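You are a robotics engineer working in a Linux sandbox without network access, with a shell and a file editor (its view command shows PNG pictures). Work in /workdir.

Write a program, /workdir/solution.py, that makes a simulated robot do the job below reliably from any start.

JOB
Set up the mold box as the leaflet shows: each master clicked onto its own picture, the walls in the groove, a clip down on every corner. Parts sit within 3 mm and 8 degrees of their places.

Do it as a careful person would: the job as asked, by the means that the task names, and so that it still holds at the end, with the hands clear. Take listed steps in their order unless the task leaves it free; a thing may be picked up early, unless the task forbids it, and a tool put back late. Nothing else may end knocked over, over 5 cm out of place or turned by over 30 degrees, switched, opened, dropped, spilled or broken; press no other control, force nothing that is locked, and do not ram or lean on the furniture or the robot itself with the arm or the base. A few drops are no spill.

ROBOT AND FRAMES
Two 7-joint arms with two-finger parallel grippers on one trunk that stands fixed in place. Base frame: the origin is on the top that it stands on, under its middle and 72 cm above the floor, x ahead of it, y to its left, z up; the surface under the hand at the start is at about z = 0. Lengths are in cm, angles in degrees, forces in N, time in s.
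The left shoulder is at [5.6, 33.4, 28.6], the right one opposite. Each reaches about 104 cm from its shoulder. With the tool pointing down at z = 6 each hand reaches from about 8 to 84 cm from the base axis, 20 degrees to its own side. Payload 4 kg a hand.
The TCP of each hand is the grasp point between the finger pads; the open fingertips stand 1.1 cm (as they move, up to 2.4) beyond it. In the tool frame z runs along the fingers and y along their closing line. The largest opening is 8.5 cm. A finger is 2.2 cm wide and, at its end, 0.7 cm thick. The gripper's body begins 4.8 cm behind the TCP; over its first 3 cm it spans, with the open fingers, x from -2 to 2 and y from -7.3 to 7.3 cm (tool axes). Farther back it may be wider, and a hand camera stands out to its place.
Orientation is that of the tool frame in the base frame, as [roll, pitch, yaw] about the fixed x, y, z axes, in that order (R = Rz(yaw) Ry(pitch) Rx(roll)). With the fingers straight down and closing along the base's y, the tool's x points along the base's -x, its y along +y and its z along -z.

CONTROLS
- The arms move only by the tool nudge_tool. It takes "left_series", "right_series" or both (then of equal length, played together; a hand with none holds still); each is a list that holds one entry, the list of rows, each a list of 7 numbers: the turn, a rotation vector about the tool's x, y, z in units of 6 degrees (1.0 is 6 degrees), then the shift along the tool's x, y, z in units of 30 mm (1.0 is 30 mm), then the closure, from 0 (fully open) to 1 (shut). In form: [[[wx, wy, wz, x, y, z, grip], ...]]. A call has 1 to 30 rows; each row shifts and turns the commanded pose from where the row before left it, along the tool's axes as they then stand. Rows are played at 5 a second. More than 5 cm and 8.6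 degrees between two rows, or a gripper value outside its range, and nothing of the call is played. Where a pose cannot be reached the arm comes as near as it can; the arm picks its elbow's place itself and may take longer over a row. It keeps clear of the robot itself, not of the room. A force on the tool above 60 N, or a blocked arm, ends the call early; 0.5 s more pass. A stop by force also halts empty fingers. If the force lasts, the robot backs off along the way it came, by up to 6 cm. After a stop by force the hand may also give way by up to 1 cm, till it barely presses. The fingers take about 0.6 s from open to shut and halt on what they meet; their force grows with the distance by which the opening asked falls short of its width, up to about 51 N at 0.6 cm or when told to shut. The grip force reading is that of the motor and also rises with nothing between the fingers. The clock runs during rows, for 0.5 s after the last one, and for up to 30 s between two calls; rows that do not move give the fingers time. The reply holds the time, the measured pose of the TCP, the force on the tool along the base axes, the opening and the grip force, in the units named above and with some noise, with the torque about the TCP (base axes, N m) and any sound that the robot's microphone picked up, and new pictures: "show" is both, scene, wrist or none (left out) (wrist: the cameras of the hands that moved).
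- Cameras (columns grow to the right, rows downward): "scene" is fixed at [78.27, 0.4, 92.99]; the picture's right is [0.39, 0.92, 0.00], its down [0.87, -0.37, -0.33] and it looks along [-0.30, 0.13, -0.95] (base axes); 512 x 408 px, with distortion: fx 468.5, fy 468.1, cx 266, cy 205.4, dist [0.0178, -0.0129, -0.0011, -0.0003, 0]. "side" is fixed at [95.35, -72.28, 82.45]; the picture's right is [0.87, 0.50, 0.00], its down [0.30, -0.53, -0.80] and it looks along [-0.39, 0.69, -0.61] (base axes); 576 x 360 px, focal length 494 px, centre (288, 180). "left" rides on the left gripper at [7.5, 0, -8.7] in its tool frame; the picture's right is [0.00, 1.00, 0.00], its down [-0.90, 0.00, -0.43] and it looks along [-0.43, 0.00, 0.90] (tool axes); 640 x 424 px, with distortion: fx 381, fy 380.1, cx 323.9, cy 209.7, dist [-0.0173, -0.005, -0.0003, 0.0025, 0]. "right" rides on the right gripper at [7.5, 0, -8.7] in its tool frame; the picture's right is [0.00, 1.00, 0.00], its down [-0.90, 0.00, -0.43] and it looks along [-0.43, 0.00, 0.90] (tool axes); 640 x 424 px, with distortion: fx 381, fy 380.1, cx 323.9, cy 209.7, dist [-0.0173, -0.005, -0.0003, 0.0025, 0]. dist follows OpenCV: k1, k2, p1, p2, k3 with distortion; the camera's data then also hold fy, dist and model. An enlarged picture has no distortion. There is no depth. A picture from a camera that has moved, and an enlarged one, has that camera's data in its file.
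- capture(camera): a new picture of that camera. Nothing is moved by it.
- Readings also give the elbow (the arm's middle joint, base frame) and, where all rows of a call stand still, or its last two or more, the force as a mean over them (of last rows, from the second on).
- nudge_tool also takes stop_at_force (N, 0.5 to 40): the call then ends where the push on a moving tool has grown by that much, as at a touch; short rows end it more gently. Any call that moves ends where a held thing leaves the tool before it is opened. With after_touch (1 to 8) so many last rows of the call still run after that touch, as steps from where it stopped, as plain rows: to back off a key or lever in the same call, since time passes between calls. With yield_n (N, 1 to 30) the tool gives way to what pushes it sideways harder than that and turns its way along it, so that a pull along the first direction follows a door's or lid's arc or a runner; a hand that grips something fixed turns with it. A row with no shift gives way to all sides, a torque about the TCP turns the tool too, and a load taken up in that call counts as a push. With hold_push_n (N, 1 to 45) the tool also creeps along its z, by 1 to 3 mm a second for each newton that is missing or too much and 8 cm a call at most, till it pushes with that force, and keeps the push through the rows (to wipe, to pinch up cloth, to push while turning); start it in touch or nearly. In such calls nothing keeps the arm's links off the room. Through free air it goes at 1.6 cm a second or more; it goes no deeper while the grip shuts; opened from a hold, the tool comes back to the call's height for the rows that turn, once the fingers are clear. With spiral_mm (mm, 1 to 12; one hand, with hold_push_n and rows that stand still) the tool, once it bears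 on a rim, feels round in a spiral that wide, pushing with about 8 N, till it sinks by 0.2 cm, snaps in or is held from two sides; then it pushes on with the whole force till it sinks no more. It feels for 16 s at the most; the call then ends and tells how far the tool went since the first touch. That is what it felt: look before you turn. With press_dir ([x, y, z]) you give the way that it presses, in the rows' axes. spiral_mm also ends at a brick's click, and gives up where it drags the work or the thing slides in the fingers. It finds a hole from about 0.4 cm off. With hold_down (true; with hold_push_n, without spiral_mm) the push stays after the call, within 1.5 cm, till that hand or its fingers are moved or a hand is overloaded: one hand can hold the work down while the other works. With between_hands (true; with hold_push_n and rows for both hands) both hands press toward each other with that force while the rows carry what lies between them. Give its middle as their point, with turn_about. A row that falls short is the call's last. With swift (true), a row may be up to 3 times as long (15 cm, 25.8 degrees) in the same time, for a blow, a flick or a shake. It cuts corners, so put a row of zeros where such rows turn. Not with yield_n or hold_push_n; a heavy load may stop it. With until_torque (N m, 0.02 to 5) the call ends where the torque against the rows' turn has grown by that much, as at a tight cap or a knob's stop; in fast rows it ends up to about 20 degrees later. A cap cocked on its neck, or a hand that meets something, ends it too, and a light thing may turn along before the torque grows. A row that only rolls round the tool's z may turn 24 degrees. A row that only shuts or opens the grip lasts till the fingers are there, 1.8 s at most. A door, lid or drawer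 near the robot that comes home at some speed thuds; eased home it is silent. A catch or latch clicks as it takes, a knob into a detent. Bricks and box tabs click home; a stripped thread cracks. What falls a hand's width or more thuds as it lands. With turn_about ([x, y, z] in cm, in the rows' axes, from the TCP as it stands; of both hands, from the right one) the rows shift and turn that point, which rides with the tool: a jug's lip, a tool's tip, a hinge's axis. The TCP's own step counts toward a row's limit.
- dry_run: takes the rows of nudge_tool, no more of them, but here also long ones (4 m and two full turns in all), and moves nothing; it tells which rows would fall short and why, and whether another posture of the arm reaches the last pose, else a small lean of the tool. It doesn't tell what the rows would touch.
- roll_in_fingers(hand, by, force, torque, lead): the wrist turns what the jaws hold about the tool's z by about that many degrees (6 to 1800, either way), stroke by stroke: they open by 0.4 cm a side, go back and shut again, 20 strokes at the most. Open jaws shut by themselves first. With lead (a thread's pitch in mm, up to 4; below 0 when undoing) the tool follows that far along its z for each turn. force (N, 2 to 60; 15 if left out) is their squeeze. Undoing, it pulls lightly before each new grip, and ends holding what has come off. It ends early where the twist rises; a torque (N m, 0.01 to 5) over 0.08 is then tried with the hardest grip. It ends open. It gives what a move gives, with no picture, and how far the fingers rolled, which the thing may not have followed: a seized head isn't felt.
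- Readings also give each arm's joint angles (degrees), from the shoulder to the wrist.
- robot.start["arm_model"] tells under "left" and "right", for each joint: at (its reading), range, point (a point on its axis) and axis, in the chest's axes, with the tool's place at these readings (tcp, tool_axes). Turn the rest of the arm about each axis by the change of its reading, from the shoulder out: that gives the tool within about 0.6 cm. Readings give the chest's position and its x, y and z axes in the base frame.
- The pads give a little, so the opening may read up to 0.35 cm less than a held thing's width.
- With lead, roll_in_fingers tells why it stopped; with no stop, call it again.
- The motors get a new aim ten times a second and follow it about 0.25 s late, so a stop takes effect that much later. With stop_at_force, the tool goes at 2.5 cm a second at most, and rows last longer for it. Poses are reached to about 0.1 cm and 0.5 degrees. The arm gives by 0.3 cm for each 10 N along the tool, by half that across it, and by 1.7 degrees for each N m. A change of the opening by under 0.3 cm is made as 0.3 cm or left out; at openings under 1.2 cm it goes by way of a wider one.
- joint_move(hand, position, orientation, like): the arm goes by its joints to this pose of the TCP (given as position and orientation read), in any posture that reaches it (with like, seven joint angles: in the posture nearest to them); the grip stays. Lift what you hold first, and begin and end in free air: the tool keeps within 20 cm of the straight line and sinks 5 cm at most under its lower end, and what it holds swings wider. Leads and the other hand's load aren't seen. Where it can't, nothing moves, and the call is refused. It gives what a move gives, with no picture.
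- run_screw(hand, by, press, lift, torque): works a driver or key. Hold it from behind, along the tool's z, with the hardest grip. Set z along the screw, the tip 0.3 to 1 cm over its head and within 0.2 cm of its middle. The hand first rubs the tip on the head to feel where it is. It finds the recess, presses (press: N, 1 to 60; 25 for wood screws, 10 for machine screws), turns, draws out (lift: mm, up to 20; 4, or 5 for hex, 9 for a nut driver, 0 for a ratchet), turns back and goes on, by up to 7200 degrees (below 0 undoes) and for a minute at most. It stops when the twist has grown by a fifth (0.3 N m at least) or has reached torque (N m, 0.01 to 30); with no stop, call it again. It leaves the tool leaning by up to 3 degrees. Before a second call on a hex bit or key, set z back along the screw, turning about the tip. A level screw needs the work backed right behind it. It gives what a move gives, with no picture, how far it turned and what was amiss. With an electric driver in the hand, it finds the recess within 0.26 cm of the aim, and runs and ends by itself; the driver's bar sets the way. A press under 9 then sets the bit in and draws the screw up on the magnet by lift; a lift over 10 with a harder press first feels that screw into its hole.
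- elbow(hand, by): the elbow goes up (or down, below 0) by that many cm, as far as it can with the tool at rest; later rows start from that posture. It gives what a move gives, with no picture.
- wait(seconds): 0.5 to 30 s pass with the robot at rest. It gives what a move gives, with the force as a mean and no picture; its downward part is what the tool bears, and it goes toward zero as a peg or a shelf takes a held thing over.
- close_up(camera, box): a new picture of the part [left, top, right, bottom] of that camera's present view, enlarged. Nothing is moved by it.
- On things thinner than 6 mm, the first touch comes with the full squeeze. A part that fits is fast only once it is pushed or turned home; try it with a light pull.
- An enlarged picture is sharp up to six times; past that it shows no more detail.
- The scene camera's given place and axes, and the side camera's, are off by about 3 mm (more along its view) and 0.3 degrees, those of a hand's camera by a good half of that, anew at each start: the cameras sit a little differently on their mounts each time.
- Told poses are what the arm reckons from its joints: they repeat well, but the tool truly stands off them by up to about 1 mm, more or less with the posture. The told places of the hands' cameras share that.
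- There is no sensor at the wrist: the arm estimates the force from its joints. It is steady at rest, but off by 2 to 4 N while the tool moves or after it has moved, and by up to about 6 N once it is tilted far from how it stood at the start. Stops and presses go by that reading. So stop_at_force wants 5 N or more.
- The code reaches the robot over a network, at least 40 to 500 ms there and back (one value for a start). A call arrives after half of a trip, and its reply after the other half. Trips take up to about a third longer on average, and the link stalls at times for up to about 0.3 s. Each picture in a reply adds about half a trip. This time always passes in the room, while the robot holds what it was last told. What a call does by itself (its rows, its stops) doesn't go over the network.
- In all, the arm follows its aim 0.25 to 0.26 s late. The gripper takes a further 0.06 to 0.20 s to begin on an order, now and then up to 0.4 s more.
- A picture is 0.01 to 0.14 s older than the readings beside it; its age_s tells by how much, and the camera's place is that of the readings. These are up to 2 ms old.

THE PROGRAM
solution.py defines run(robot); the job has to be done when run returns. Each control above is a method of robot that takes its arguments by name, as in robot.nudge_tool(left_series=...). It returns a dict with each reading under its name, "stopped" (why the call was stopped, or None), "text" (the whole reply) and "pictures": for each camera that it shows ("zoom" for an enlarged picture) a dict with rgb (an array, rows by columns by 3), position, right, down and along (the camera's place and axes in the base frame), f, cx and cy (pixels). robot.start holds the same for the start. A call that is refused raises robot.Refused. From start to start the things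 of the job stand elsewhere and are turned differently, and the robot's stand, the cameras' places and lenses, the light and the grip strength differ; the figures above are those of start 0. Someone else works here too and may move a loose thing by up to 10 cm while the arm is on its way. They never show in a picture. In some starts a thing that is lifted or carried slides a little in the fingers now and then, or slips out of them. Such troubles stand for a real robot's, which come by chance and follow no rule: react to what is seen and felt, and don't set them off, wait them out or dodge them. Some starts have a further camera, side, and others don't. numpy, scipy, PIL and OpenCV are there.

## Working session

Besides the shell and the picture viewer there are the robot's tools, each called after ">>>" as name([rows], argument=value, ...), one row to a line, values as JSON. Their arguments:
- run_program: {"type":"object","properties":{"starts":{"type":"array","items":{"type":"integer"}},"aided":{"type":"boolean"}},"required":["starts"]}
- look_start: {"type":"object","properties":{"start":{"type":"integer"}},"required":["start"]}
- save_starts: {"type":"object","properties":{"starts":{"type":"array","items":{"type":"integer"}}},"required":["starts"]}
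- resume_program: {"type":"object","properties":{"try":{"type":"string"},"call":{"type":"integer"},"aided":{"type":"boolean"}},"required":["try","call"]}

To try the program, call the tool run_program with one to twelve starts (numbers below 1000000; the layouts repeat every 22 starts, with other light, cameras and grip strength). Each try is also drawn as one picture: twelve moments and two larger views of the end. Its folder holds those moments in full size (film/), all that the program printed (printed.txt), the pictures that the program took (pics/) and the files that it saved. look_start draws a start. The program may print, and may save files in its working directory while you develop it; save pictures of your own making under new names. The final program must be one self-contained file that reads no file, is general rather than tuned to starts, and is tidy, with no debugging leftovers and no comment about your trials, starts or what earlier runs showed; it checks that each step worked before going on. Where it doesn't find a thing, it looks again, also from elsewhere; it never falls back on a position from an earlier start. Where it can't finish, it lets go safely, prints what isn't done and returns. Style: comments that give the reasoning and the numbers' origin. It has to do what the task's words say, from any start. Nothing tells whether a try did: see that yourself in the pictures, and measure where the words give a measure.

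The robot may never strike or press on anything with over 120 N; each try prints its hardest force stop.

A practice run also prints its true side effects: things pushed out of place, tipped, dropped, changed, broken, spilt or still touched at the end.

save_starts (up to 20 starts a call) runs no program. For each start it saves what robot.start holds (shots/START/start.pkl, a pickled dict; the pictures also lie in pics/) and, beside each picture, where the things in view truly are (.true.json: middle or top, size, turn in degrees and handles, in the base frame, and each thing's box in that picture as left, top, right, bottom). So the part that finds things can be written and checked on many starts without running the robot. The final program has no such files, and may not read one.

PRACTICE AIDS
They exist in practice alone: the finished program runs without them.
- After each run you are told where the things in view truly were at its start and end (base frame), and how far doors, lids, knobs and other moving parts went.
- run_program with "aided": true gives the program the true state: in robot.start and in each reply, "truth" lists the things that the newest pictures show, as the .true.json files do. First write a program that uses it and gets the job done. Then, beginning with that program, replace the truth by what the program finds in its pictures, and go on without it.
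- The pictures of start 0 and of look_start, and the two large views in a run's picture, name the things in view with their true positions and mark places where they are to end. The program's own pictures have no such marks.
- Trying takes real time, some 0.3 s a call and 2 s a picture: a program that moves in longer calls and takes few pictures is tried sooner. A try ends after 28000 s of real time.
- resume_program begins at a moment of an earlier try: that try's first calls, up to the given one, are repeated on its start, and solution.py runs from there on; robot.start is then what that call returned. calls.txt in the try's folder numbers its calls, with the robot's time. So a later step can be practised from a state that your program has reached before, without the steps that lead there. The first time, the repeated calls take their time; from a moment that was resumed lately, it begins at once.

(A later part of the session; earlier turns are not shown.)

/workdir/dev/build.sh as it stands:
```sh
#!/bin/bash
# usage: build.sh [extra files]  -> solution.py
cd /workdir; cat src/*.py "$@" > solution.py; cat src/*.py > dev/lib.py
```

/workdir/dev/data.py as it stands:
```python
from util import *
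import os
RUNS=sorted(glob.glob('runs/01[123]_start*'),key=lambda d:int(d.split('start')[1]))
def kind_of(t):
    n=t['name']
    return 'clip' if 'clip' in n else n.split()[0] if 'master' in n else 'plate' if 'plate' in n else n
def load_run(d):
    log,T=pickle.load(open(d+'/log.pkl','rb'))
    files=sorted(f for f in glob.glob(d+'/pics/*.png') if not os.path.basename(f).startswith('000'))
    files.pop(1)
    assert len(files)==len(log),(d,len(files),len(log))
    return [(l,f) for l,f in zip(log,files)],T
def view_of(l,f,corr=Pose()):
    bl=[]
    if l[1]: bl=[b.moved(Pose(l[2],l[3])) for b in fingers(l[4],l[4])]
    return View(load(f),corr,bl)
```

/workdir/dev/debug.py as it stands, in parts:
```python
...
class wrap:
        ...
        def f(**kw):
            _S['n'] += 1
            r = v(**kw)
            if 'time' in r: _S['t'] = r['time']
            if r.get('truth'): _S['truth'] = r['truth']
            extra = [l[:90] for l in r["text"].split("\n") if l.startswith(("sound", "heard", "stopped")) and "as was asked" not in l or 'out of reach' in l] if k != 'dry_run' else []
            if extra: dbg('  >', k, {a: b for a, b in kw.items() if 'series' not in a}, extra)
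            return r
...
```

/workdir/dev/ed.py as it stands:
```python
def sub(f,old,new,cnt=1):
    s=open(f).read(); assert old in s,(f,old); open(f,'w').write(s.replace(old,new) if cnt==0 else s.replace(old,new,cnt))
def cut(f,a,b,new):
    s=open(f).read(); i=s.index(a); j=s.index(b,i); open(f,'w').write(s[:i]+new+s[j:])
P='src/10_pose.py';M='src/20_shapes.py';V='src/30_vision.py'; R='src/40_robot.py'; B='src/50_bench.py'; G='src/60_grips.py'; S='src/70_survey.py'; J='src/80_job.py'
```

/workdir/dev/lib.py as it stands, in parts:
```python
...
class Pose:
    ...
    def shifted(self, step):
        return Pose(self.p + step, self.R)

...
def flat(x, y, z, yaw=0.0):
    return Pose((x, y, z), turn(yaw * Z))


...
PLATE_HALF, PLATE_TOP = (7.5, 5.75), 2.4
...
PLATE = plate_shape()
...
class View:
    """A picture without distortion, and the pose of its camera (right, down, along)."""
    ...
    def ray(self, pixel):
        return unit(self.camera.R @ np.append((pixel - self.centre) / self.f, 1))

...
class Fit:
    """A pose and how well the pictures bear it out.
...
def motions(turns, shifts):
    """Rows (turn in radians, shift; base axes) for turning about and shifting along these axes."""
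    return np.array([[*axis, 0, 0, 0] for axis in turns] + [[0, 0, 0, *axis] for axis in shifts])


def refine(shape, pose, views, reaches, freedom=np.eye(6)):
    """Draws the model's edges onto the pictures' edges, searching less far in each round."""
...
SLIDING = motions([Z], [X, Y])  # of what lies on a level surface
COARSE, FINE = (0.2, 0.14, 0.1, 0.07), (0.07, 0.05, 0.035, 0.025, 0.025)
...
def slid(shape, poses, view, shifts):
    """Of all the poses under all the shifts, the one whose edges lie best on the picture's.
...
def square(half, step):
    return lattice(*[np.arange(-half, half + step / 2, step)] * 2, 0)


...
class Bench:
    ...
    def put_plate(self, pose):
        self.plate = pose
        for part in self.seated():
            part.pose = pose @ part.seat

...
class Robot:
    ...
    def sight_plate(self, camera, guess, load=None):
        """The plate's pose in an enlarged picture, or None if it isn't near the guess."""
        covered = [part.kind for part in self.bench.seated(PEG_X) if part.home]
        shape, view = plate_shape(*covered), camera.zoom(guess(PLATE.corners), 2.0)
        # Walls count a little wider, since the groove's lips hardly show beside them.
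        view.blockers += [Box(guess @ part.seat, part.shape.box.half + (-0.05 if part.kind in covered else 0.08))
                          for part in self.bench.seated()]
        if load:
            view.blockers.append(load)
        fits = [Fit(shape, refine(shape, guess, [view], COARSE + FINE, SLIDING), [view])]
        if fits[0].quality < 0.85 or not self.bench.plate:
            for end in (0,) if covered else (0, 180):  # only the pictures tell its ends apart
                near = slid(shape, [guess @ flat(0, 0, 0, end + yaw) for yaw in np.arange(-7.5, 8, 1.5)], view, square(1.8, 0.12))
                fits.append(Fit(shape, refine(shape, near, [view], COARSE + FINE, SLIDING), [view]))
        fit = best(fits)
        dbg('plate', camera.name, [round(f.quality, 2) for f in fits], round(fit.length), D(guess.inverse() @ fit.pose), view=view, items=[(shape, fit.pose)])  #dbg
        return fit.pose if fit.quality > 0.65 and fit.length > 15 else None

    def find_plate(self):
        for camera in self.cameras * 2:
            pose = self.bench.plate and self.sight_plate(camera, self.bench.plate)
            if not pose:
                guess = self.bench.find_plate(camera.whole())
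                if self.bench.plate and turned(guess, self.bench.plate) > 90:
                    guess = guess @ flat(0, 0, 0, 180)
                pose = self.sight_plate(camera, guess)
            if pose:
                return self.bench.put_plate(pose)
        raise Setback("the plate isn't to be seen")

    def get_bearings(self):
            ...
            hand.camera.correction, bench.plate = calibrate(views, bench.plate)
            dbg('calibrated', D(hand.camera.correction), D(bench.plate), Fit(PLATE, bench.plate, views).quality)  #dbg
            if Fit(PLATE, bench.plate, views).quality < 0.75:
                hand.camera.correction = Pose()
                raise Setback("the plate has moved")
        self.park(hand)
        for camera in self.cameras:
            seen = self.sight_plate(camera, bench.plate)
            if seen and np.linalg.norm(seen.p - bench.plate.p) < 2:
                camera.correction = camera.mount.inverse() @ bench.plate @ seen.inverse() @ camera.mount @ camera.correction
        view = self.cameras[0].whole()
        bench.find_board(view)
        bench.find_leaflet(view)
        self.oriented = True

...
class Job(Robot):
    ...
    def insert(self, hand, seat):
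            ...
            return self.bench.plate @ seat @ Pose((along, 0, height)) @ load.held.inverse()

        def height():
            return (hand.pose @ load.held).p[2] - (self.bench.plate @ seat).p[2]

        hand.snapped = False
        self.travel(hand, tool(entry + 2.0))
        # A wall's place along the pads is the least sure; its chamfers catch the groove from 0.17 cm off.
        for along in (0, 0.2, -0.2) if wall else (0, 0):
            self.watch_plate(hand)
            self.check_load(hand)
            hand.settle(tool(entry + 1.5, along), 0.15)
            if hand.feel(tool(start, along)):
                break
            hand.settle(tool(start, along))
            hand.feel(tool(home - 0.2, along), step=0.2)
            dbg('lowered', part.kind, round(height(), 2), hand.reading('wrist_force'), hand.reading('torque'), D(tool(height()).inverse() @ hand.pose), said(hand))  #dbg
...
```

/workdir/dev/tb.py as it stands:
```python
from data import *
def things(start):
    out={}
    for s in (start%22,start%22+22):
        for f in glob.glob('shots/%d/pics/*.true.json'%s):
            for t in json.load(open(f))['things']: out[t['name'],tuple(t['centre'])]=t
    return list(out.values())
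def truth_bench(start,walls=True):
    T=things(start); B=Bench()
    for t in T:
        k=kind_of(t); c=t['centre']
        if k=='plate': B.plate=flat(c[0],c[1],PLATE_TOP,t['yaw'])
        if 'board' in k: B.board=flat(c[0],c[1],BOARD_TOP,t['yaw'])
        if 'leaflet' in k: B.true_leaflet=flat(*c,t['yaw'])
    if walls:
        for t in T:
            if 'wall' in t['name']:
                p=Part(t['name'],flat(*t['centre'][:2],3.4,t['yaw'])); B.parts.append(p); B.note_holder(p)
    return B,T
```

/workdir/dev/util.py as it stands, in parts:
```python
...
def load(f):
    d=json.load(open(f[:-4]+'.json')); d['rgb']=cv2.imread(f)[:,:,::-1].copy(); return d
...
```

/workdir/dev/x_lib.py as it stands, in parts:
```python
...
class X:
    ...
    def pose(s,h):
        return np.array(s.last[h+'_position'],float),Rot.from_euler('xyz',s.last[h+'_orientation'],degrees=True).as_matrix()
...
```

```bash
cd /workdir; python dev/odd.py 022_start6 022_start4 022_start14 022_start18 022_start19 022_start10 022_start12 022_start16 | grep -v " teal " | cut -c1-175
```

```text
== 022_start6
#209 221s plan heart right 1.15 grip <-0.09 0.64 2.22|68.9 151.2 -9.1> 2.67 twists 56 89 leans 21 15
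#223 245s rested heart <-0.02 0.01 -0.02|0.2 -0.1 -0.1> TRUE [36.2, 10.5, 1.6] y45.0 t0
#257 293s plan drop left 1.01 grip <0.00 -0.40 2.33|127.3 -127.3 0.0> 2.16 twists 42 173 leans 0 0
#350 427s   > nudge_tool {} [stopped in row 6 (left hand): the held thing left the tool; the commanded pose is now the ]
#350 427s SETBACK the short wall slipped out of the fingers [(0.0, stopped in row 6 (left hand): the held thing left the tool; the comman), (0.0, )]
#416 523s plate left [(0.76), (0.76)] 51 <0.03 -0.06 0.00|0.0 0.0 0.1> [o082]
press [28, 25, 21, 14, 14, 21, 13] low [0.14, 0.08, 0.08, 0.05, 0.03, 0.02, -0.01, 0.24, 0.27, 0.31, 0.29]
== 022_start4
#91 194s near 0.17 <34.49 -10.74 1.54|0.0 -0.0 -59.3> <0.00 0.00 -0.01|-0.0 -0.0 -0.0> [o026]
#91 194s SETBACK the heart has moved [(4.52, ), (8.53, )]
#101 201s sight scene heart None TRUE [36.8, -16.5, 1.6] y-63.0 t0 [o034]
#107 201s plan heart left 1.05 grip <-0.30 0.19 2.30|74.6 -163.8 -0.0> 2.67 twists 43 171 leans 0 0
#139 259s plan drop left 1.46 grip <0.00 -0.40 2.33|127.3 127.3 0.0> 2.16 twists 49 24 leans 0 0
#346 550s plan clip right 0.91 grip <0.00 0.00 2.30|180.0 -0.0 0.0> 2.6 twists 225 127 leans 0 0
#383 604s plan clip left 1.19 grip <0.00 2.30 0.00|69.3 -69.3 69.3> 2.6 twists 168 168 leans 0 0
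#410 645s taken 2.61 2.6000000000000005 <0.00 0.00 2.30|180.0 -0.0 0.0> [-0.9 -2.  -0.4]
#416 661s rested clip <-0.02 -0.01 0.02|0.4 -0.0 -0.1> TRUE [38.1, 10.0, 1.8] y-179.0 t0
press [28, 26, 32, 13, 12, 16, 16] low [0.03, 0.02, 0.09, 0.05, 0.01, 0.04, -0.0, 0.27, 0.28, 0.24, 0.3]
== 022_start14
#37 66s plan star left 1.5 grip <-0.09 -0.12 2.13|55.6 171.2 0.0> 2.86 twists 258 52 leans 0 0
#77 186s plate left [(0.54), (0.94), (0.84)] 112 <0.02 -0.51 0.00|0.0 0.0 -0.3> [o023]
#154 298s sight left long wall ((0.57), (0.84), <29.47 -13.75 3.40|-0.0 0.0 44.8>, <0.17 -0.03 0.00|-0.0 -0.0 -0.2>) TRUE [29.3, -13.8, 3.4] y45.0 t0 [o039]
#156 302s near 0.66 <29.50 -13.78 3.40|-0.0 0.0 45.0> <-0.01 -0.04 0.00|0.0 0.0 0.2> [o041]
#179 332s sight left long wall ((0.59), (0.79), <24.51 -8.80 3.40|0.0 -0.0 44.8>, <0.17 -0.02 0.00|-0.0 0.0 -0.2>) TRUE [24.4, -8.8, 3.4] y45.0 t0 [o046]
#186 345s   > nudge_tool {} [stopped in row 6 (left hand): the held thing left the tool; the commanded pose is now the ]
#186 345s SETBACK the long wall slipped out of the fingers [(0.0, stopped in row 6 (left hand): the held thing left the tool; the comman), (8.53, )]
#197 362s sight scene short wall ((0.55), (0.91), <49.11 15.15 3.40|0.0 0.0 135.1>, <-0.00 -0.00 -0.00|0.0 -0.0 0.1>) TRUE [49.1, 15.2, 3.4] y135.0 t0 [o054]
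#205 375s sight left long wall ((0.59), (0.8), <24.52 -8.80 3.40|-0.0 -0.0 44.8>, <0.15 -0.03 0.00|-0.0 -0.0 -0.2>) TRUE [24.4, -8.8, 3.4] y45.0 t0 [o059]
#207 379s near 0.62 <24.56 -8.80 3.40|-0.0 -0.0 45.0> <0.03 -0.03 0.00|-0.0 -0.0 0.2> [o061]
#264 467s plate left [(0.78), (0.78)] 54 <0.01 -0.04 0.00|0.0 0.0 -0.3> [o078]
#360 601s plan clip right 2.14 grip <0.00 1.99 1.15|90.7 90.7 -52.4> 2.6 twists 50 229 leans 30 40
#375 630s rested clip <0.03 -0.01 0.03|-0.0 -0.1 -0.1> TRUE [58.0, 1.1, 2.1] y-15.0 t20
press [18, 36, 36, 12, 20, 16, 15] low [0.14, 0.13, 0.13, -0.01, -0.02, -0.02, 0.0, 0.18, 0.28, 0.31, 0.28]
== 022_start18
#36 70s spot scene [56.  -5.5  2. ] (heart, (0.52), 13, <56.16 -5.61 1.80|-22.1 -17.4 -173.8>, TRUE [51.8, -9.5, 1.6] y-68.0 t0) [o014]
#86 204s near 0.22 <51.84 -9.44 1.51|-0.0 -0.0 -67.4> <-0.02 0.00 -0.04|-0.0 0.0 -0.0> [o027]
#86 204s SETBACK the heart has moved [(8.53, ), (4.76, )]
#99 213s sight scene heart ((0.42), 1, <51.65 -10.83 2.47|31.6 -101.1 -90.7>, <1.19 -0.71 0.92|72.8 -58.8 -41.4>) TRUE [43.8, -11.5, 1.6] y-68.0 t0 [o038]
#157 309s plate right [(0.59), (0.97)] 92 <0.04 0.39 0.00|0.0 0.0 1.2> [o052]
#190 365s lowered long wall 0.78 [-0.4 -1.4 -0.3] [0.3  0.11 0.02] <-0.03 -0.11 0.00|0.1 0.0 -0.1>
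#201 378s lowered long wall 0.75 [ 0.  -0.8 -0.4] [ 0.11  0.13 -0.04] <-0.21 -0.03 0.00|-0.0 -0.2 0.4>
#360 623s rested clip <-0.01 -0.08 -0.01|-0.3 0.2 0.0> TRUE [40.1, 14.9, 1.9] y46.0 t5
#412 703s rested clip <0.01 0.02 0.04|-0.0 -0.1 0.1> TRUE [57.9, 10.0, 1.8] y46.0 t0
press [23, 24, 34, 14, 19, 16, 15] low [0.15, 0.07, 0.15, 0.78, 0.75, -0.02, -0.05, 0.01, 0.03, 0.32, 0.27, 0.29, 0.32]
== 022_start19
#5 8s plate scene [(0.51), (0.78), (0.67)] 156 <-0.24 0.35 0.00|0.0 0.0 0.1> [o001]
#21 59s plate scene [(0.39), (0.78), (0.69)] 156 <0.37 0.28 0.00|0.0 0.0 0.1> [o002]
#81 173s plan heart right 0.91 grip <-0.30 0.19 2.30|74.6 -163.8 -0.0> 2.67 twists 100 255 leans 0 0
#131 250s rested drop <0.04 0.05 0.02|0.2 -0.0 -0.4> TRUE [38.0, 2.8, 1.6] y90.0 t0
#162 290s plate left [(0.26), (0.99)] 97 <-0.03 0.40 0.00|0.0 0.0 1.7> [o041]
#204 349s near 0.66 <43.59 -19.01 3.40|0.0 0.0 89.9> <-0.02 -0.01 0.00|-0.0 0.0 -0.1> [o052]
#270 451s plate left [(0.79), (0.79)] 50 <-0.01 -0.05 0.00|0.0 0.0 0.0> [o069]
#356 563s rested clip <0.02 -0.11 -0.05|-0.1 -0.1 -0.1> TRUE [54.2, 14.7, 1.8] y-58.0 t1
#388 608s plan clip left 3.78 grip <2.22 -0.00 0.60|-0.0 -105.0 -0.0> 2.6 twists 206 36 leans 15 55
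#404 637s rested clip <0.09 -0.06 -0.01|-0.2 0.4 0.1> TRUE [60.2, 5.8, 2.1] y2.0 t20
press [23, 27, 34, 20, 15, 15, 14] low [0.13, 0.12, 0.13, 0.04, 0.04, -0.07, 0.01, 0.34, 0.3, 0.26, 0.2]
== 022_start10
#36 74s spot scene [ 23.1 -45.    2. ] (heart, (0.57), 14, <21.60 -46.71 1.47|-92.6 -7.1 21.2>, TRUE [66.1, -23.7, 1.1] y112.0 t27) [o014]
#38 74s plan star right 0.91 grip <0.09 -0.12 2.13|55.6 -171.2 -0.0> 2.86 twists 80 262 leans 0 0
#73 198s plate right [(0.55), (0.9), (0.81)] 118 <0.49 0.20 0.00|0.0 0.0 0.1> [o024]
#84 217s plan heart right 1.57 grip <0.07 0.61 2.07|68.9 -151.2 9.1> 2.67 twists 206 258 leans 14 15
#98 246s rested heart <0.16 -0.08 -0.08|-0.3 0.2 -0.2> TRUE [60.1, -25.2, 1.6] y91.0 t2
#137 314s plan drop left 1.15 grip <0.00 0.06 2.11|0.0 180.0 0.0> 3.07 twists 94 132 leans 0 0
#160 355s plate left [(0.29), (0.98)] 97 <0.04 0.42 0.00|0.0 0.0 1.3> [o042]
#264 544s plate right [(0.77), (0.77)] 53 <0.03 0.08 0.00|0.0 0.0 -0.0> [o068]
#276 568s plate right [(0.75), (0.75)] 49 <0.03 -0.04 0.00|0.0 0.0 -0.0> [o070]
#340 676s plan clip left 1.3 grip <0.00 0.00 2.30|127.3 127.3 0.0> 2.6 twists 153 137 leans 0 0
#401 785s taken 2.6 2.6000000000000005 <0.00 0.00 2.30|180.0 -0.0 0.0> [ 2.2 -0.2  1.8]
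#408 805s rested clip <0.03 0.02 -0.13|-0.1 -0.2 -0.3> TRUE [60.0, -4.1, 1.8] y91.0 t1
press [31, 26, 20, 17, 15, 13, 16] low [0.08, 0.0, 0.07, -0.06, -0.04, -0.07, -0.02, 0.31, 0.27, 0.24, 0.29]
== 022_start12
#36 62s plan star right 1.02 grip <0.09 -0.12 2.13|171.2 55.6 0.0> 2.86 twists 211 235 leans 0 0
#103 206s plate right [(0.26), (0.98)] 92 <0.03 -0.41 0.00|0.0 0.0 1.4> [o030]
#218 368s plate right [(0.77), (0.77)] 81 <-0.03 -0.06 0.00|0.0 0.0 -0.0> [o058]
#243 413s plate left [(0.76), (0.76)] 50 <0.00 0.06 0.00|0.0 0.0 0.1> [o065]
#342 555s plan clip left 1.66 grip <0.60 -0.00 2.22|-0.0 -165.0 -0.0> 2.6 twists 150 82 leans 25 15
#346 564s sight left clip ((0.84), 1, <45.16 31.93 1.30|32.6 108.2 108.2>, <-1.48 -0.05 0.53|37.8 -52.3 -61.5>) TRUE [45.1, 31.9, 1.3] y146.0 t90 [o088]
#347 564s plan clip left 1.53 grip <1.99 -0.00 1.15|-0.0 -120.0 -0.0> 2.6 twists 205 37 leans 30 40
#352 571s near 0.67 <45.24 32.13 1.34|-93.3 -49.8 -93.3> <0.04 0.00 0.06|0.1 -0.0 -0.0> [o090]
#362 590s rested clip <-0.01 -0.03 -0.09|-0.2 0.4 0.2> TRUE [54.0, 14.9, 2.1] y1.0 t19
press [21, 26, 26, 15, 14, 17, 16] low [0.17, 0.14, 0.14, -0.04, -0.01, 0.01, 0.02, 0.27, 0.29, 0.3, 0.29]
== 022_start16
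#114 235s plan drop right 1.56 grip <0.00 0.06 2.11|180.0 -0.0 0.0> 3.07 twists 241 137 leans 0 0
#139 274s lowered drop 0.22 [-1.3 -0.3  5.7] [ 0.06 -0.05  0.17] <0.01 0.01 0.00|-0.2 0.0 0.1>
#359 598s rested clip <0.04 0.07 0.05|-0.1 0.3 0.1> TRUE [59.8, 25.2, 1.8] y90.0 t0
press [17, 23, 27, 20, 19, 18, 16] low [0.15, 0.15, 0.22, 0.0, 0.03, -0.05, -0.08, 0.2, 0.26, 0.27, 0.22]
```

```bash
cd /workdir && awk '{n=substr($1,2)+0} n>=172 && n<=216' runs/022_start18/log.txt | cut -c1-200; dev/m 4 400 022_start10:70,68 022_start12:65 022_start19:2
```

```text
#173 337s sight left long wall ((0.72), (0.79), <24.43 -8.97 3.40|-0.0 -0.0 44.9>, <0.02 0.03 -0.00|0.0 0.0 -0.5>) TRUE [24.4, -8.8, 3.4] y45.0 t0 [o054]
#173 337s outline 0.78 <24.45 -8.95 3.40|-0.0 -0.0 44.9> [o055]
#175 341s near 0.82 <24.45 -8.97 3.40|-0.0 -0.0 45.0> <-0.01 -0.02 0.00|-0.0 0.0 0.1> [o056]
#178 347s gripped 0.49 0.5 47.4 [1.  0.6 0.5] 
#181 352s plate left [(0.98)] 101 <-0.09 -0.11 0.00|0.0 0.0 -0.4> [o057]
#182 352s load 0.81 <0.00 -0.00 0.00|0.0 -0.0 0.0> 0.49 TRUE [45.2, -2.7, 6.8] y46.0 t0 <45.20 -2.81 6.79|-0.1 -0.2 46.4> [o058]
#190 365s lowered long wall 0.78 [-0.4 -1.4 -0.3] [0.3  0.11 0.02] <-0.03 -0.11 0.00|0.1 0.0 -0.1>  
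#192 366s plate left [(0.94)] 98 <-0.01 -0.05 0.00|0.0 0.0 0.0> [o059]
#193 366s load 0.85 <0.00 0.00 0.00|-0.0 -0.0 0.0> 0.49 TRUE [45.2, -2.7, 6.8] y46.0 t1 <45.22 -2.83 6.78|0.5 0.2 46.3> [o060]
#201 378s lowered long wall 0.75 [ 0.  -0.8 -0.4] [ 0.11  0.13 -0.04] <-0.21 -0.03 0.00|-0.0 -0.2 0.4>  
#203 380s plate left [(0.99)] 99 <0.01 0.04 0.00|0.0 0.0 0.0> [o061]
#204 380s load 0.84 <0.00 -0.00 0.00|0.0 0.0 -0.0> 0.49 TRUE [45.4, -2.6, 6.9] y46.0 t1 <45.41 -2.71 6.86|0.2 0.4 46.3> [o062]
#212 393s lowered long wall -0.02 [-0.6 -2.1  3.1] [ 0.28  0.22 -0.08] <0.16 -0.05 -0.00|0.3 -0.1 -0.0>  
#215 396s plate left [(0.98)] 95 <-0.11 -0.10 0.00|0.0 0.0 0.1> [o063]
#216 396s teal [0.83 7.55] 
#216 396s sits left long wall 0.86 26 <-0.00 0.04 0.00|0.0 0.0 -0.1> TRUE [45.2, -2.9, 4.0] y46.0 t0 [o064]
#216 396s SEATED long wall TRUE [45.2, -2.9, 4.0] y46.0 t0 
```

View /workdir/view/a.png

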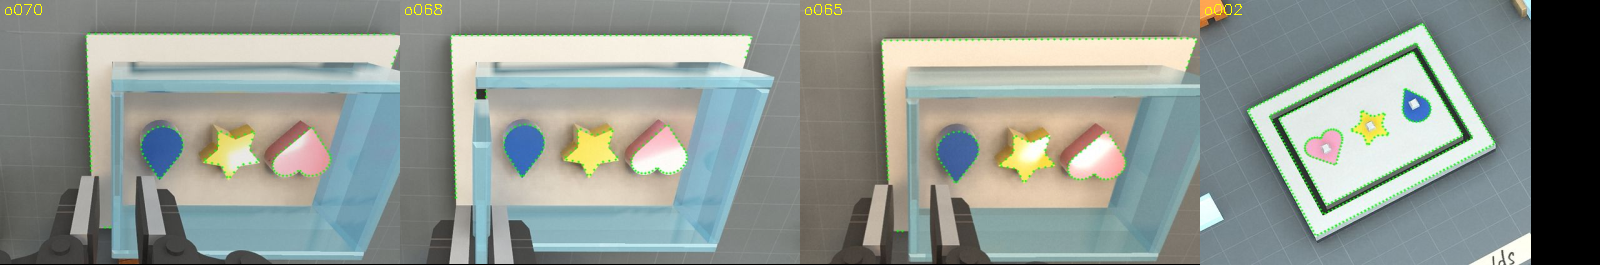

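```bash
cd /workdir && cat > /tmp/e.py <<'E'
from ed import *
sub(S,'''        fits = [Fit(shape, refine(shape, guess, [view], COARSE + FINE, SLIDING), [view])]
''','''        # Until a far camera is corrected, its distance is off, and so the plate's size in it.
        freedom = SLIDING if self.oriented else motions([Z], [X, Y, Z])
        fits = [Fit(shape, refine(shape, guess, [view], COARSE + FINE, freedom), [view])]
''')
sub(S,'''fits.append(Fit(shape, refine(shape, near, [view], COARSE + FINE, SLIDING), [view]))''','''fits.append(Fit(shape, refine(shape, near, [view], COARSE + FINE, freedom), [view]))''')
sub(S,'fit.quality > 0.65 and fit.length > 15','fit.quality > 0.6 and fit.length > 15')
sub(S,'''                return self.bench.put_plate(pose)
''','''                ray = pose.p - camera.mount.p
                return self.bench.put_plate(pose.shifted(ray * (PLATE_TOP - pose.p[2]) / ray[2]))
''')
sub(S,'np.linalg.norm(seen.p - bench.plate.p) < 2:','np.linalg.norm(seen.p - bench.plate.p) < 4:')
sub(J,'for along in (0, 0.2, -0.2) if wall','for along in (0, 0.2, -0.2, 0.4, -0.4) if wall')
E
PYTHONPATH=dev:$PYTHONPATH python /tmp/e.py; dev/build.sh dev/debug.py
cat > dev/t19.py <<'E'
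from tb import *
for d in sorted(glob.glob('runs/01[4-9]_start*')+glob.glob('runs/02*_start*'))[int(sys.argv[1])::2]:
    s=int(d.split('start')[1]); B,T=truth_bench(s)
    sc=json.load(open(d+'/pics/000_scene.json'))
    v=View(load(sorted(glob.glob(d+'/pics/*_zoom.png'))[0]))
    out=[]
    for fr in (SLIDING,motions([Z],[X,Y,Z])):
        fits=[]
        for end in (0,180):
            near=slid(PLATE,[B.plate@flat(.3,-.3,0,end+y) for y in np.arange(-7.5,8,1.5)],v,square(1.8,.12))
            fits.append(Fit(PLATE,refine(PLATE,near,[v],COARSE+FINE,fr),[v]))
        out.append([round(float(f.quality),2) for f in fits]+[round(float(fits[0].pose.p[2]),2)])
    print(d,out)
E
dev/both t19 | sort -t[ -k3 | head -14
```

```text
                ~~~~~~~~~~~~~~~~~~~~~~~~~~~~~~~~~~~~~~~^^^
    v=View(load(sorted(glob.glob(d+'/pics/*_zoom.png'))[0]))
  File "/workdir/dev/t19.py", line 5, in <module>
IndexError: list index out of range
Traceback (most recent call last):
runs/021_start17 [[0.86, 0.73, 2.4], [0.99, 0.86, 2.91]]
runs/019_start5 [[0.89, 0.76, 2.4], [0.91, 0.78, 2.17]]
runs/018_start2 [[0.89, 0.77, 2.4], [0.89, 0.77, 2.39]]
runs/020_start13 [[0.94, 0.81, 2.4], [0.95, 0.81, 2.23]]
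runs/022_start14 [[0.98, 0.84, 2.4], [0.98, 0.85, 2.6]]
runs/022_start10 [[0.98, 0.85, 2.4], [0.98, 0.86, 2.58]]
runs/015_start0 [[0.98, 0.86, 2.4], [0.99, 0.87, 2.59]]
runs/016_start3 [[0.99, 0.86, 2.4], [0.99, 0.86, 2.31]]
runs/017_start3 [[0.99, 0.86, 2.4], [0.99, 0.86, 2.31]]
```

```bash
cd /workdir && sed -i "s#    sc=json.load.*#    if not glob.glob(d+'/pics/*_zoom.png'): continue#" dev/t19.py; dev/both t19 | sort -t[ -k3 | head -8
```

```text
runs/022_start19 [[0.78, 0.69, 2.4], [0.99, 0.87, 3.03]]
runs/022_start16 [[0.81, 0.69, 2.4], [0.99, 0.86, 2.97]]
runs/016_start8 [[0.84, 0.72, 2.4], [0.92, 0.79, 1.95]]
runs/017_start8 [[0.84, 0.72, 2.4], [0.92, 0.79, 1.95]]
runs/020_start17 [[0.86, 0.73, 2.4], [0.99, 0.86, 2.91]]
runs/021_start17 [[0.86, 0.73, 2.4], [0.99, 0.86, 2.91]]
runs/019_start5 [[0.89, 0.76, 2.4], [0.91, 0.78, 2.17]]
runs/019_start7 [[0.89, 0.76, 2.4], [0.91, 0.79, 2.11]]
```

>>> run_program(starts=[20,21,22,23,9,11,15,24,25,27,29,35], aided=true)

```text
start 20: the program ran to its end; ended at 632 s after 408 calls; force stops 0; side effects: none; picture: runs/023_start20/film.png
truly, at the start (base frame, cm): long wall middle [50.5, -19.0, 3.4], turned 90.0 degrees; long wall middle [43.5, -19.0, 3.4], turned 90.0 degrees; short wall middle [44.0, 15.5, 3.4], turned -180.0 degrees; short wall middle [44.0, 22.5, 3.4], turned -180.0 degrees; corner clip middle [48.4, 11.5, 1.8], turned 39.0 degrees; corner clip middle [41.2, 7.2, 1.8], turned -109.0 degrees; corner clip middle [57.0, 28.6, 1.8], turned -108.0 degrees; corner clip middle [66.7, 19.9, 1.3], turned -124.0 degrees; heart master middle [55.2, 11.5, 1.6], turned -59.0 degrees; star master middle [66.9, -6.4, 0.6], turned 123.0 degrees; drop master middle [39.8, 1.0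, 1.6], turned 113.0 degrees; mold base plate middle [50.0, 0.0, 2.0], turned 90.0 degrees; mold kit board middle [49.0, 0.0, 1.2], turned 90.0 degrees; mold box leaflet middle [18.5, 2.0, 13.3], turned 96.0 degrees
truly, at the end (base frame, cm): long wall middle [54.3, 0.1, 4.0], turned 91.0 degrees; long wall middle [45.8, 0.0, 4.0], turned 91.0 degrees; short wall middle [50.1, -6.0, 4.0], turned -179.0 degrees; short wall middle [50.0, 6.0, 4.0], turned -179.0 degrees; corner clip middle [45.7, 5.9, 6.2], turned 1.0 degrees; corner clip middle [54.4, -6.0, 6.2], turned -89.0 degrees; corner clip middle [45.8, -6.0, 6.2], turned 180.0 degrees; corner clip middle [54.3, 6.1, 6.2], turned -89.0 degrees; heart master middle [50.2, -3.7, 3.0], turned 91.0 degrees; star master middle [49.9, 0.0, 3.0], turned 90.0 degrees; drop master middle [49.9, 3.7, 3.0], turned 91.0 degrees

start 21: the program ran to its end; ended at 773 s after 422 calls; force stops 0; side effects: none; picture: runs/023_start21/film.png
truly, at the start (base frame, cm): long wall middle [50.5, -9.0, 3.4], turned 90.0 degrees; long wall middle [43.5, -9.0, 3.4], turned 90.0 degrees; short wall middle [44.0, 25.5, 3.4], turned 180.0 degrees; short wall middle [44.0, 32.5, 3.4], turned 180.0 degrees; corner clip middle [56.6, 28.9, 1.8], turned 162.0 degrees; corner clip middle [36.3, 36.5, 1.8], turned -85.0 degrees; corner clip middle [57.7, 41.7, 1.3], turned 43.0 degrees; corner clip middle [64.6, 31.8, 1.8], turned -83.0 degrees; heart master middle [36.2, -11.4, 1.6], turned -162.0 degrees; star master middle [37.7, 12.6, 1.6], turned 44.0 degrees; drop master middle [61.3, -17.7, 1.6], turned 178.0 degrees; mold base plate middle [50.0, 10.0, 2.0], turned 90.0 degrees; mold kit board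 middle [49.0, 10.0, 1.2], turned 90.0 degrees; mold box leaflet middle [18.2, 2.6, 13.3], turned 96.0 degrees
truly, at the end (base frame, cm): long wall middle [46.0, 9.5, 4.0], turned 91.0 degrees; long wall middle [54.5, 9.5, 4.0], turned 90.0 degrees; short wall middle [50.3, 3.5, 4.0], turned -180.0 degrees; short wall middle [50.3, 15.5, 4.0], turned -180.0 degrees; corner clip middle [45.9, 15.5, 6.2], turned 91.0 degrees; corner clip middle [54.6, 3.5, 6.2], turned 0.0 degrees; corner clip middle [54.5, 15.6, 6.2], turned -180.0 degrees; corner clip middle [46.1, 3.4, 6.2], turned -180.0 degrees; heart master middle [50.4, 5.8, 3.0], turned 91.0 degrees; star master middle [50.1, 9.5, 3.0], turned 90.0 degrees; drop master middle [50.2, 13.2, 3.0], turned 91.0 degrees

start 22: the program ran to its end; ended at 765 s after 440 calls; force stops 0; side effects: none; picture: runs/023_start22/film.png
truly, at the start (base frame, cm): long wall middle [50.5, -9.0, 3.4], turned 90.0 degrees; long wall middle [43.5, -9.0, 3.4], turned 90.0 degrees; short wall middle [44.0, 25.5, 3.4], turned -180.0 degrees; short wall middle [44.0, 32.5, 3.4], turned -180.0 degrees; corner clip middle [40.8, 3.2, 1.8], turned -119.0 degrees; corner clip middle [35.4, 35.5, 1.8], turned 131.0 degrees; corner clip middle [36.8, 22.5, 1.8], turned -164.0 degrees; corner clip middle [43.3, 38.3, 1.8], turned 18.0 degrees; heart master middle [35.3, 5.6, 1.6], turned 82.0 degrees; star master middle [58.8, -10.9, 1.6], turned 63.0 degrees; drop master middle [33.8, -6.6, 1.6], turned -120.0 degrees; mold base plate middle [50.0, 10.0, 2.0], turned 90.0 degrees; mold kit board middle [49.0, 10.0, 1.2], turned 90.0 degrees; mold box leaflet middle [17.4, 5.3, 13.3], turned 94.0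 degrees
truly, at the end (base frame, cm): long wall middle [46.2, 9.9, 4.0], turned 91.0 degrees; long wall middle [54.7, 10.1, 4.0], turned 91.0 degrees; short wall middle [50.6, 4.0, 4.0], turned -178.0 degrees; short wall middle [50.3, 16.0, 4.0], turned -178.0 degrees; corner clip middle [46.0, 15.8, 6.2], turned -178.0 degrees; corner clip middle [54.5, 16.1, 6.2], turned -89.0 degrees; corner clip middle [54.9, 4.1, 6.2], turned -89.0 degrees; corner clip middle [46.3, 3.9, 6.2], turned 2.0 degrees; heart master middle [50.6, 6.3, 3.0], turned 91.0 degrees; star master middle [50.3, 10.0, 3.0], turned 91.0 degrees; drop master middle [50.3, 13.7, 3.0], turned 92.0 degrees
Setback: the star has moved

start 23: the program ran to its end; ended at 850 s after 572 calls; force stops 0; side effects: none; picture: runs/023_start23/film.png
truly, at the start (base frame, cm): long wall middle [50.5, -9.0, 3.4], turned 90.0 degrees; long wall middle [43.5, -9.0, 3.4], turned 90.0 degrees; short wall middle [44.0, 25.5, 3.4], turned 180.0 degrees; short wall middle [44.0, 32.5, 3.4], turned 180.0 degrees; corner clip middle [37.1, 16.1, 1.8], turned -34.0 degrees; corner clip middle [56.3, 37.4, 1.8], turned 81.0 degrees; corner clip middle [56.6, 22.8, 1.8], turned 50.0 degrees; corner clip middle [38.7, 20.8, 1.8], turned 15.0 degrees; heart master middle [66.0, 4.4, 1.1], turned -79.0 degrees; star master middle [62.2, -5.3, 1.6], turned -55.0 degrees; drop master middle [67.0, -18.9, 0.6], turned -85.0 degrees; mold base plate middle [50.0, 10.0, 2.0], turned 90.0 degrees; mold kit board middle [49.0, 10.0, 1.2], turned 90.0 degrees; mold box leaflet middle [19.4, 4.2, 13.3], turned 86.0 degrees
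truly, at the end (base frame, cm): long wall middle [45.4, 9.9, 4.0], turned 91.0 degrees; long wall middle [54.0, 10.1, 4.0], turned 91.0 degrees; short wall middle [49.8, 4.0, 4.0], turned -179.0 degrees; short wall middle [49.6, 16.0, 4.0], turned -179.0 degrees; corner clip middle [54.1, 4.1, 6.2], turned 2.0 degrees; corner clip middle [45.3, 15.9, 6.2], turned 1.0 degrees; corner clip middle [45.6, 3.9, 6.2], turned 92.0 degrees; corner clip middle [53.8, 16.1, 6.2], turned -89.0 degrees; heart master middle [49.9, 6.3, 3.0], turned 92.0 degrees; star master middle [49.6, 10.0, 3.0], turned 91.0 degrees; drop master middle [49.6, 13.7, 3.0], turned 91.0 degrees
Setback: the drop slipped out of the fingers
Setback: the drop slipped in the fingers
Setback: the long wall slipped out of the fingers
Setback: the clip has moved

start 9: the program ran to its end; ended at 869 s after 928 calls; force stops 0; side effects: none; picture: runs/023_start9/film.png
truly, at the start (base frame, cm): long wall middle [50.5, -19.0, 3.4], turned 90.0 degrees; long wall middle [43.5, -19.0, 3.4], turned 90.0 degrees; short wall middle [44.0, 15.5, 3.4], turned -180.0 degrees; short wall middle [44.0, 22.5, 3.4], turned -180.0 degrees; corner clip middle [64.4, 6.3, 1.8], turned -90.0 degrees; corner clip middle [58.6, 12.9, 1.8], turned 138.0 degrees; corner clip middle [47.1, -10.9, 1.8], turned -16.0 degrees; corner clip middle [41.3, 0.4, 1.8], turned 67.0 degrees; heart master middle [63.3, -8.2, 1.6], turned 2.0 degrees; star master middle [38.6, -26.7, 1.6], turned 77.0 degrees; drop master middle [35.1, -4.0, 1.6], turned -122.0 degrees; mold base plate middle [50.0, 0.0, 2.0], turned 90.0 degrees; mold kit board middle [49.0, 0.0, 1.2], turned 90.0 degrees; mold box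 leaflet middle [17.0, 2.7, 13.3], turned 91.0 degrees
truly, at the end (base frame, cm): long wall middle [54.4, 0.0, 4.0], turned 91.0 degrees; long wall middle [45.9, -0.1, 4.0], turned 91.0 degrees; short wall middle [50.2, -6.0, 4.0], turned -179.0 degrees; short wall middle [50.1, 5.9, 4.0], turned -179.0 degrees; corner clip middle [54.3, 6.0, 6.2], turned 1.0 degrees; corner clip middle [45.9, -6.1, 6.2], turned 180.0 degrees; corner clip middle [54.5, -6.0, 6.2], turned -89.0 degrees; corner clip middle [45.8, 5.9, 6.2], turned 1.0 degrees; heart master middle [50.3, -3.8, 3.0], turned 91.0 degrees; star master middle [50.0, -0.1, 3.0], turned 90.0 degrees; drop master middle [50.1, 3.6, 3.0], turned 91.0 degrees
Setback: the hands find no way to meet
Setback: the long wall doesn't go in
Setback: the plate isn't where it was
Setback: the clip slipped out of the fingers

start 11: the program ran to its end; ended at 799 s after 438 calls; force stops 0; side effects: none; picture: runs/023_start11/film.png
truly, at the start (base frame, cm): long wall middle [50.5, -24.0, 3.4], turned 90.0 degrees; long wall middle [43.5, -24.0, 3.4], turned 90.0 degrees; short wall middle [44.0, 10.5, 3.4], turned -180.0 degrees; short wall middle [44.0, 17.5, 3.4], turned -180.0 degrees; corner clip middle [64.0, 4.7, 1.8], turned -103.0 degrees; corner clip middle [41.7, 21.4, 1.8], turned -56.0 degrees; corner clip middle [37.6, 2.5, 1.8], turned -114.0 degrees; corner clip middle [35.6, 11.0, 1.8], turned 175.0 degrees; heart master middle [55.6, -33.2, 1.6], turned -123.0 degrees; star master middle [66.8, 13.1, 0.6], turned 18.0 degrees; drop master middle [40.2, -30.1, 1.6], turned 140.0 degrees; mold base plate middle [50.0, -5.0, 2.0], turned 90.0 degrees; mold kit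 board middle [49.0, -5.0, 1.2], turned 90.0 degrees; mold box leaflet middle [20.2, 3.4, 13.3], turned 91.0 degrees
truly, at the end (base frame, cm): long wall middle [53.9, -4.9, 4.0], turned 92.0 degrees; long wall middle [45.4, -5.2, 4.0], turned 92.0 degrees; short wall middle [49.8, -11.1, 4.0], turned -178.0 degrees; short wall middle [49.5, 0.9, 4.0], turned -178.0 degrees; corner clip middle [53.7, 1.1, 6.2], turned -88.0 degrees; corner clip middle [54.1, -11.0, 6.2], turned -178.0 degrees; corner clip middle [45.2, 0.8, 6.2], turned -178.0 degrees; corner clip middle [45.5, -11.2, 6.2], turned -179.0 degrees; heart master middle [49.8, -8.8, 3.0], turned 92.0 degrees; star master middle [49.5, -5.1, 3.0], turned 92.0 degrees; drop master middle [49.5, -1.4, 3.0], turned 91.0 degrees

start 15: the program ran to its end; ended at 822 s after 433 calls; force stops 0; side effects: none; picture: runs/023_start15/film.png
truly, at the start (base frame, cm): long wall middle [50.5, -19.0, 3.4], turned 90.0 degrees; long wall middle [43.5, -19.0, 3.4], turned 90.0 degrees; short wall middle [44.0, 15.5, 3.4], turned 180.0 degrees; short wall middle [44.0, 22.5, 3.4], turned 180.0 degrees; corner clip middle [40.1, 9.4, 1.8], turned -64.0 degrees; corner clip middle [42.7, 29.6, 1.8], turned 38.0 degrees; corner clip middle [38.6, -2.2, 1.8], turned 120.0 degrees; corner clip middle [67.0, 3.5, 0.8], turned 49.0 degrees; heart master middle [65.7, -28.1, 1.2], turned -91.0 degrees; star master middle [54.0, -16.3, 1.6], turned 62.0 degrees; drop master middle [39.8, -26.1, 1.6], turned 47.0 degrees; mold base plate middle [50.0, 0.0, 2.0], turned 90.0 degrees; mold kit board middle [49.0, 0.0, 1.2], turned 90.0 degrees; mold box leaflet middle [17.1, 4.8, 13.3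], turned 92.0 degrees
truly, at the end (base frame, cm): long wall middle [54.4, 0.0, 4.0], turned 90.0 degrees; long wall middle [45.9, 0.1, 4.0], turned 90.0 degrees; short wall middle [50.2, -6.0, 4.0], turned 180.0 degrees; short wall middle [50.2, 6.0, 4.0], turned -180.0 degrees; corner clip middle [45.9, -6.0, 6.2], turned -90.0 degrees; corner clip middle [54.4, -6.0, 6.2], turned 90.0 degrees; corner clip middle [45.9, 6.0, 6.2], turned 0.0 degrees; corner clip middle [54.5, 6.0, 6.2], turned 90.0 degrees; heart master middle [50.3, -3.7, 3.0], turned 90.0 degrees; star master middle [50.0, 0.0, 3.0], turned 90.0 degrees; drop master middle [50.1, 3.7, 3.0], turned 90.0 degrees

start 24: the program ran to its end; ended at 768 s after 521 calls; force stops 0; side effects: none; picture: runs/023_start24/film.png
truly, at the start (base frame, cm): long wall middle [50.5, -19.0, 3.4], turned 90.0 degrees; long wall middle [43.5, -19.0, 3.4], turned 90.0 degrees; short wall middle [44.0, 15.5, 3.4], turned -180.0 degrees; short wall middle [44.0, 22.5, 3.4], turned -180.0 degrees; corner clip middle [41.1, 2.2, 1.8], turned -118.0 degrees; corner clip middle [68.0, 22.0, 0.8], turned 46.0 degrees; corner clip middle [35.0, -7.9, 1.8], turned 85.0 degrees; corner clip middle [63.2, 26.7, 1.8], turned 83.0 degrees; heart master middle [63.9, -26.4, 1.6], turned 72.0 degrees; star master middle [37.9, -12.5, 1.6], turned -101.0 degrees; drop master middle [67.2, 1.6, 0.6], turned -154.0 degrees; mold base plate middle [50.0, 0.0, 2.0], turned 90.0 degrees; mold kit board middle [49.0, 0.0, 1.2], turned 90.0 degrees; mold box leaflet middle [19.5, 5.5, 13.3], turned 93.0 degrees
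truly, at the end (base frame, cm): long wall middle [54.7, 0.1, 4.0], turned 91.0 degrees; long wall middle [46.2, -0.1, 4.0], turned 91.0 degrees; short wall middle [50.6, -6.0, 4.0], turned -178.0 degrees; short wall middle [50.3, 6.0, 4.0], turned -179.0 degrees; corner clip middle [54.5, 6.1, 6.2], turned 1.0 degrees; corner clip middle [54.8, -5.8, 6.2], turned -89.0 degrees; corner clip middle [46.1, 5.9, 6.2], turned 2.0 degrees; corner clip middle [46.3, -6.1, 6.2], turned 1.0 degrees; heart master middle [50.6, -3.7, 3.0], turned 91.0 degrees; star master middle [50.3, 0.0, 3.0], turned 92.0 degrees; drop master middle [50.3, 3.7, 3.0], turned 92.0 degrees
Setback: the star has moved

start 25: the program ran to its end; ended at 718 s after 396 calls; force stops 0; side effects: none; picture: runs/023_start25/film.png
truly, at the start (base frame, cm): long wall middle [50.5, -19.0, 3.4], turned 90.0 degrees; long wall middle [43.5, -19.0, 3.4], turned 90.0 degrees; short wall middle [44.0, 15.5, 3.4], turned 180.0 degrees; short wall middle [44.0, 22.5, 3.4], turned 180.0 degrees; corner clip middle [34.7, 4.4, 1.8], turned 94.0 degrees; corner clip middle [64.5, -3.2, 1.8], turned -63.0 degrees; corner clip middle [66.7, 21.9, 0.8], turned 173.0 degrees; corner clip middle [34.5, 9.4, 1.8], turned -77.0 degrees; heart master middle [54.7, -22.9, 1.6], turned -162.0 degrees; star master middle [57.4, -16.3, 1.6], turned 22.0 degrees; drop master middle [64.2, 2.6, 1.6], turned -104.0 degrees; mold base plate middle [50.0, 0.0, 2.0], turned 90.0 degrees; mold kit board middle [49.0, 0.0, 1.2], turned 90.0 degrees; mold box leaflet middle [18.0, 2.3, 13.3], turned 87.0 degrees
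truly, at the end (base frame, cm): long wall middle [54.3, 0.3, 4.0], turned 90.0 degrees; long wall middle [45.8, 0.3, 4.0], turned 90.0 degrees; short wall middle [50.0, -5.7, 4.0], turned 180.0 degrees; short wall middle [50.1, 6.3, 4.0], turned 179.0 degrees; corner clip middle [45.9, 6.4, 6.2], turned -1.0 degrees; corner clip middle [54.3, -5.8, 6.2], turned -180.0 degrees; corner clip middle [54.3, 6.3, 6.2], turned 180.0 degrees; corner clip middle [45.8, -5.7, 6.2], turned -90.0 degrees; heart master middle [50.1, -3.4, 3.0], turned 90.0 degrees; star master middle [49.9, 0.3, 3.0], turned 90.0 degrees; drop master middle [50.0, 4.0, 3.0], turned 90.0 degrees

start 27: the program ran to its end; ended at 684 s after 452 calls; force stops 0; side effects: none; picture: runs/023_start27/film.png
truly, at the start (base frame, cm): long wall middle [50.5, -9.0, 3.4], turned 90.0 degrees; long wall middle [43.5, -9.0, 3.4], turned 90.0 degrees; short wall middle [44.0, 25.5, 3.4], turned -180.0 degrees; short wall middle [44.0, 32.5, 3.4], turned -180.0 degrees; corner clip middle [46.2, 22.1, 1.8], turned -172.0 degrees; corner clip middle [53.6, 32.2, 1.8], turned -120.0 degrees; corner clip middle [53.4, 21.7, 1.8], turned -125.0 degrees; corner clip middle [66.9, 34.3, 1.3], turned -74.0 degrees; heart master middle [65.7, -17.3, 1.2], turned -176.0 degrees; star master middle [66.7, 20.7, 0.6], turned 138.0 degrees; drop master middle [41.4, 2.8, 1.6], turned 24.0 degrees; mold base plate middle [50.0, 10.0, 2.0], turned 90.0 degrees; mold box leaflet middle [21.0, -0.1, 13.3], turned 89.0 degrees; mold kit board middle [49.0, 10.0, 1.2], turned 90.0 degrees
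truly, at the end (base frame, cm): long wall middle [46.0, 10.3, 4.0], turned 92.0 degrees; long wall middle [54.5, 10.6, 4.0], turned 92.0 degrees; short wall middle [50.4, 4.5, 4.0], turned -178.0 degrees; short wall middle [50.1, 16.5, 4.0], turned -178.0 degrees; corner clip middle [54.6, 4.6, 6.2], turned -178.0 degrees; corner clip middle [45.8, 16.3, 6.2], turned -178.0 degrees; corner clip middle [46.1, 4.3, 6.2], turned -89.0 degrees; corner clip middle [54.3, 16.6, 6.2], turned -88.0 degrees; heart master middle [50.4, 6.7, 3.0], turned 92.0 degrees; star master middle [50.0, 10.4, 3.0], turned 92.0 degrees; drop master middle [50.0, 14.1, 3.0], turned 92.0 degrees
Setback: the drop has moved

start 29: the program ran to its end; ended at 704 s after 440 calls; force stops 0; side effects: none; picture: runs/023_start29/film.png
truly, at the start (base frame, cm): long wall middle [50.5, -9.0, 3.4], turned 90.0 degrees; long wall middle [43.5, -9.0, 3.4], turned 90.0 degrees; short wall middle [44.0, 25.5, 3.4], turned -180.0 degrees; short wall middle [44.0, 32.5, 3.4], turned -180.0 degrees; corner clip middle [66.3, 28.9, 1.3], turned 72.0 degrees; corner clip middle [41.2, 29.1, 1.8], turned 93.0 degrees; corner clip middle [36.8, 27.4, 1.8], turned -125.0 degrees; corner clip middle [36.0, 16.9, 1.8], turned -172.0 degrees; heart master middle [37.5, -6.3, 1.6], turned 115.0 degrees; star master middle [64.9, -3.1, 1.6], turned -163.0 degrees; drop master middle [63.7, 5.0, 1.6], turned -144.0 degrees; mold base plate middle [50.0, 10.0, 2.0], turned 90.0 degrees; mold kit board middle [49.0, 10.0, 1.2], turned 90.0 degrees; mold box leaflet middle [17.0, 4.8, 13.3], turned 88.0 degrees
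truly, at the end (base frame, cm): long wall middle [45.3, 10.6, 4.0], turned 91.0 degrees; long wall middle [53.8, 10.7, 4.0], turned 91.0 degrees; short wall middle [49.7, 4.6, 4.0], turned -179.0 degrees; short wall middle [49.3, 16.6, 4.0], turned -179.0 degrees; corner clip middle [53.7, 16.8, 6.2], turned 1.0 degrees; corner clip middle [54.0, 4.6, 6.2], turned 91.0 degrees; corner clip middle [45.4, 4.5, 6.2], turned -179.0 degrees; corner clip middle [45.1, 16.5, 6.2], turned -179.0 degrees; heart master middle [49.7, 6.9, 3.0], turned 91.0 degrees; star master middle [49.4, 10.6, 3.0], turned 92.0 degrees; drop master middle [49.4, 14.3, 3.0], turned 91.0 degrees
Setback: the drop has moved

start 35: the program ran to its end; ended at 620 s after 422 calls; force stops 0; side effects: none; picture: runs/023_start35/film.png
truly, at the start (base frame, cm): long wall middle [50.5, -9.0, 3.4], turned 90.0 degrees; long wall middle [43.5, -9.0, 3.4], turned 90.0 degrees; short wall middle [44.0, 25.5, 3.4], turned 180.0 degrees; short wall middle [44.0, 32.5, 3.4], turned 180.0 degrees; corner clip middle [66.5, -1.3, 0.8], turned 178.0 degrees; corner clip middle [60.9, 37.5, 1.8], turned 15.0 degrees; corner clip middle [33.9, 26.8, 1.8], turned 52.0 degrees; corner clip middle [38.2, 42.0, 1.3], turned 76.0 degrees; heart master middle [36.4, 6.3, 1.6], turned 134.0 degrees; star master middle [39.3, 0.7, 1.6], turned 38.0 degrees; drop master middle [47.2, -11.0, 1.6], turned 9.0 degrees; mold box leaflet middle [18.7, 0.9, 13.3], turned 93.0 degrees; mold base plate middle [50.0, 10.0, 2.0], turned 90.0 degrees; mold kit board middle [49.0, 10.0, 1.2], turned 90.0 degrees
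truly, at the end (base frame, cm): long wall middle [45.3, 10.0, 4.0], turned 90.0 degrees; long wall middle [53.8, 9.9, 4.0], turned 89.0 degrees; short wall middle [49.5, 4.0, 4.0], turned 180.0 degrees; short wall middle [49.6, 16.0, 4.0], turned 179.0 degrees; corner clip middle [53.8, 3.9, 6.2], turned -90.0 degrees; corner clip middle [45.4, 16.0, 6.2], turned -1.0 degrees; corner clip middle [45.3, 4.0, 6.2], turned -1.0 degrees; corner clip middle [53.9, 15.9, 6.2], turned 90.0 degrees; heart master middle [49.6, 6.3, 3.0], turned 90.0 degrees; star master middle [49.4, 10.0, 3.0], turned 90.0 degrees; drop master middle [49.6, 13.7, 3.0], turned 89.0 degrees
Setback: the star has moved
```

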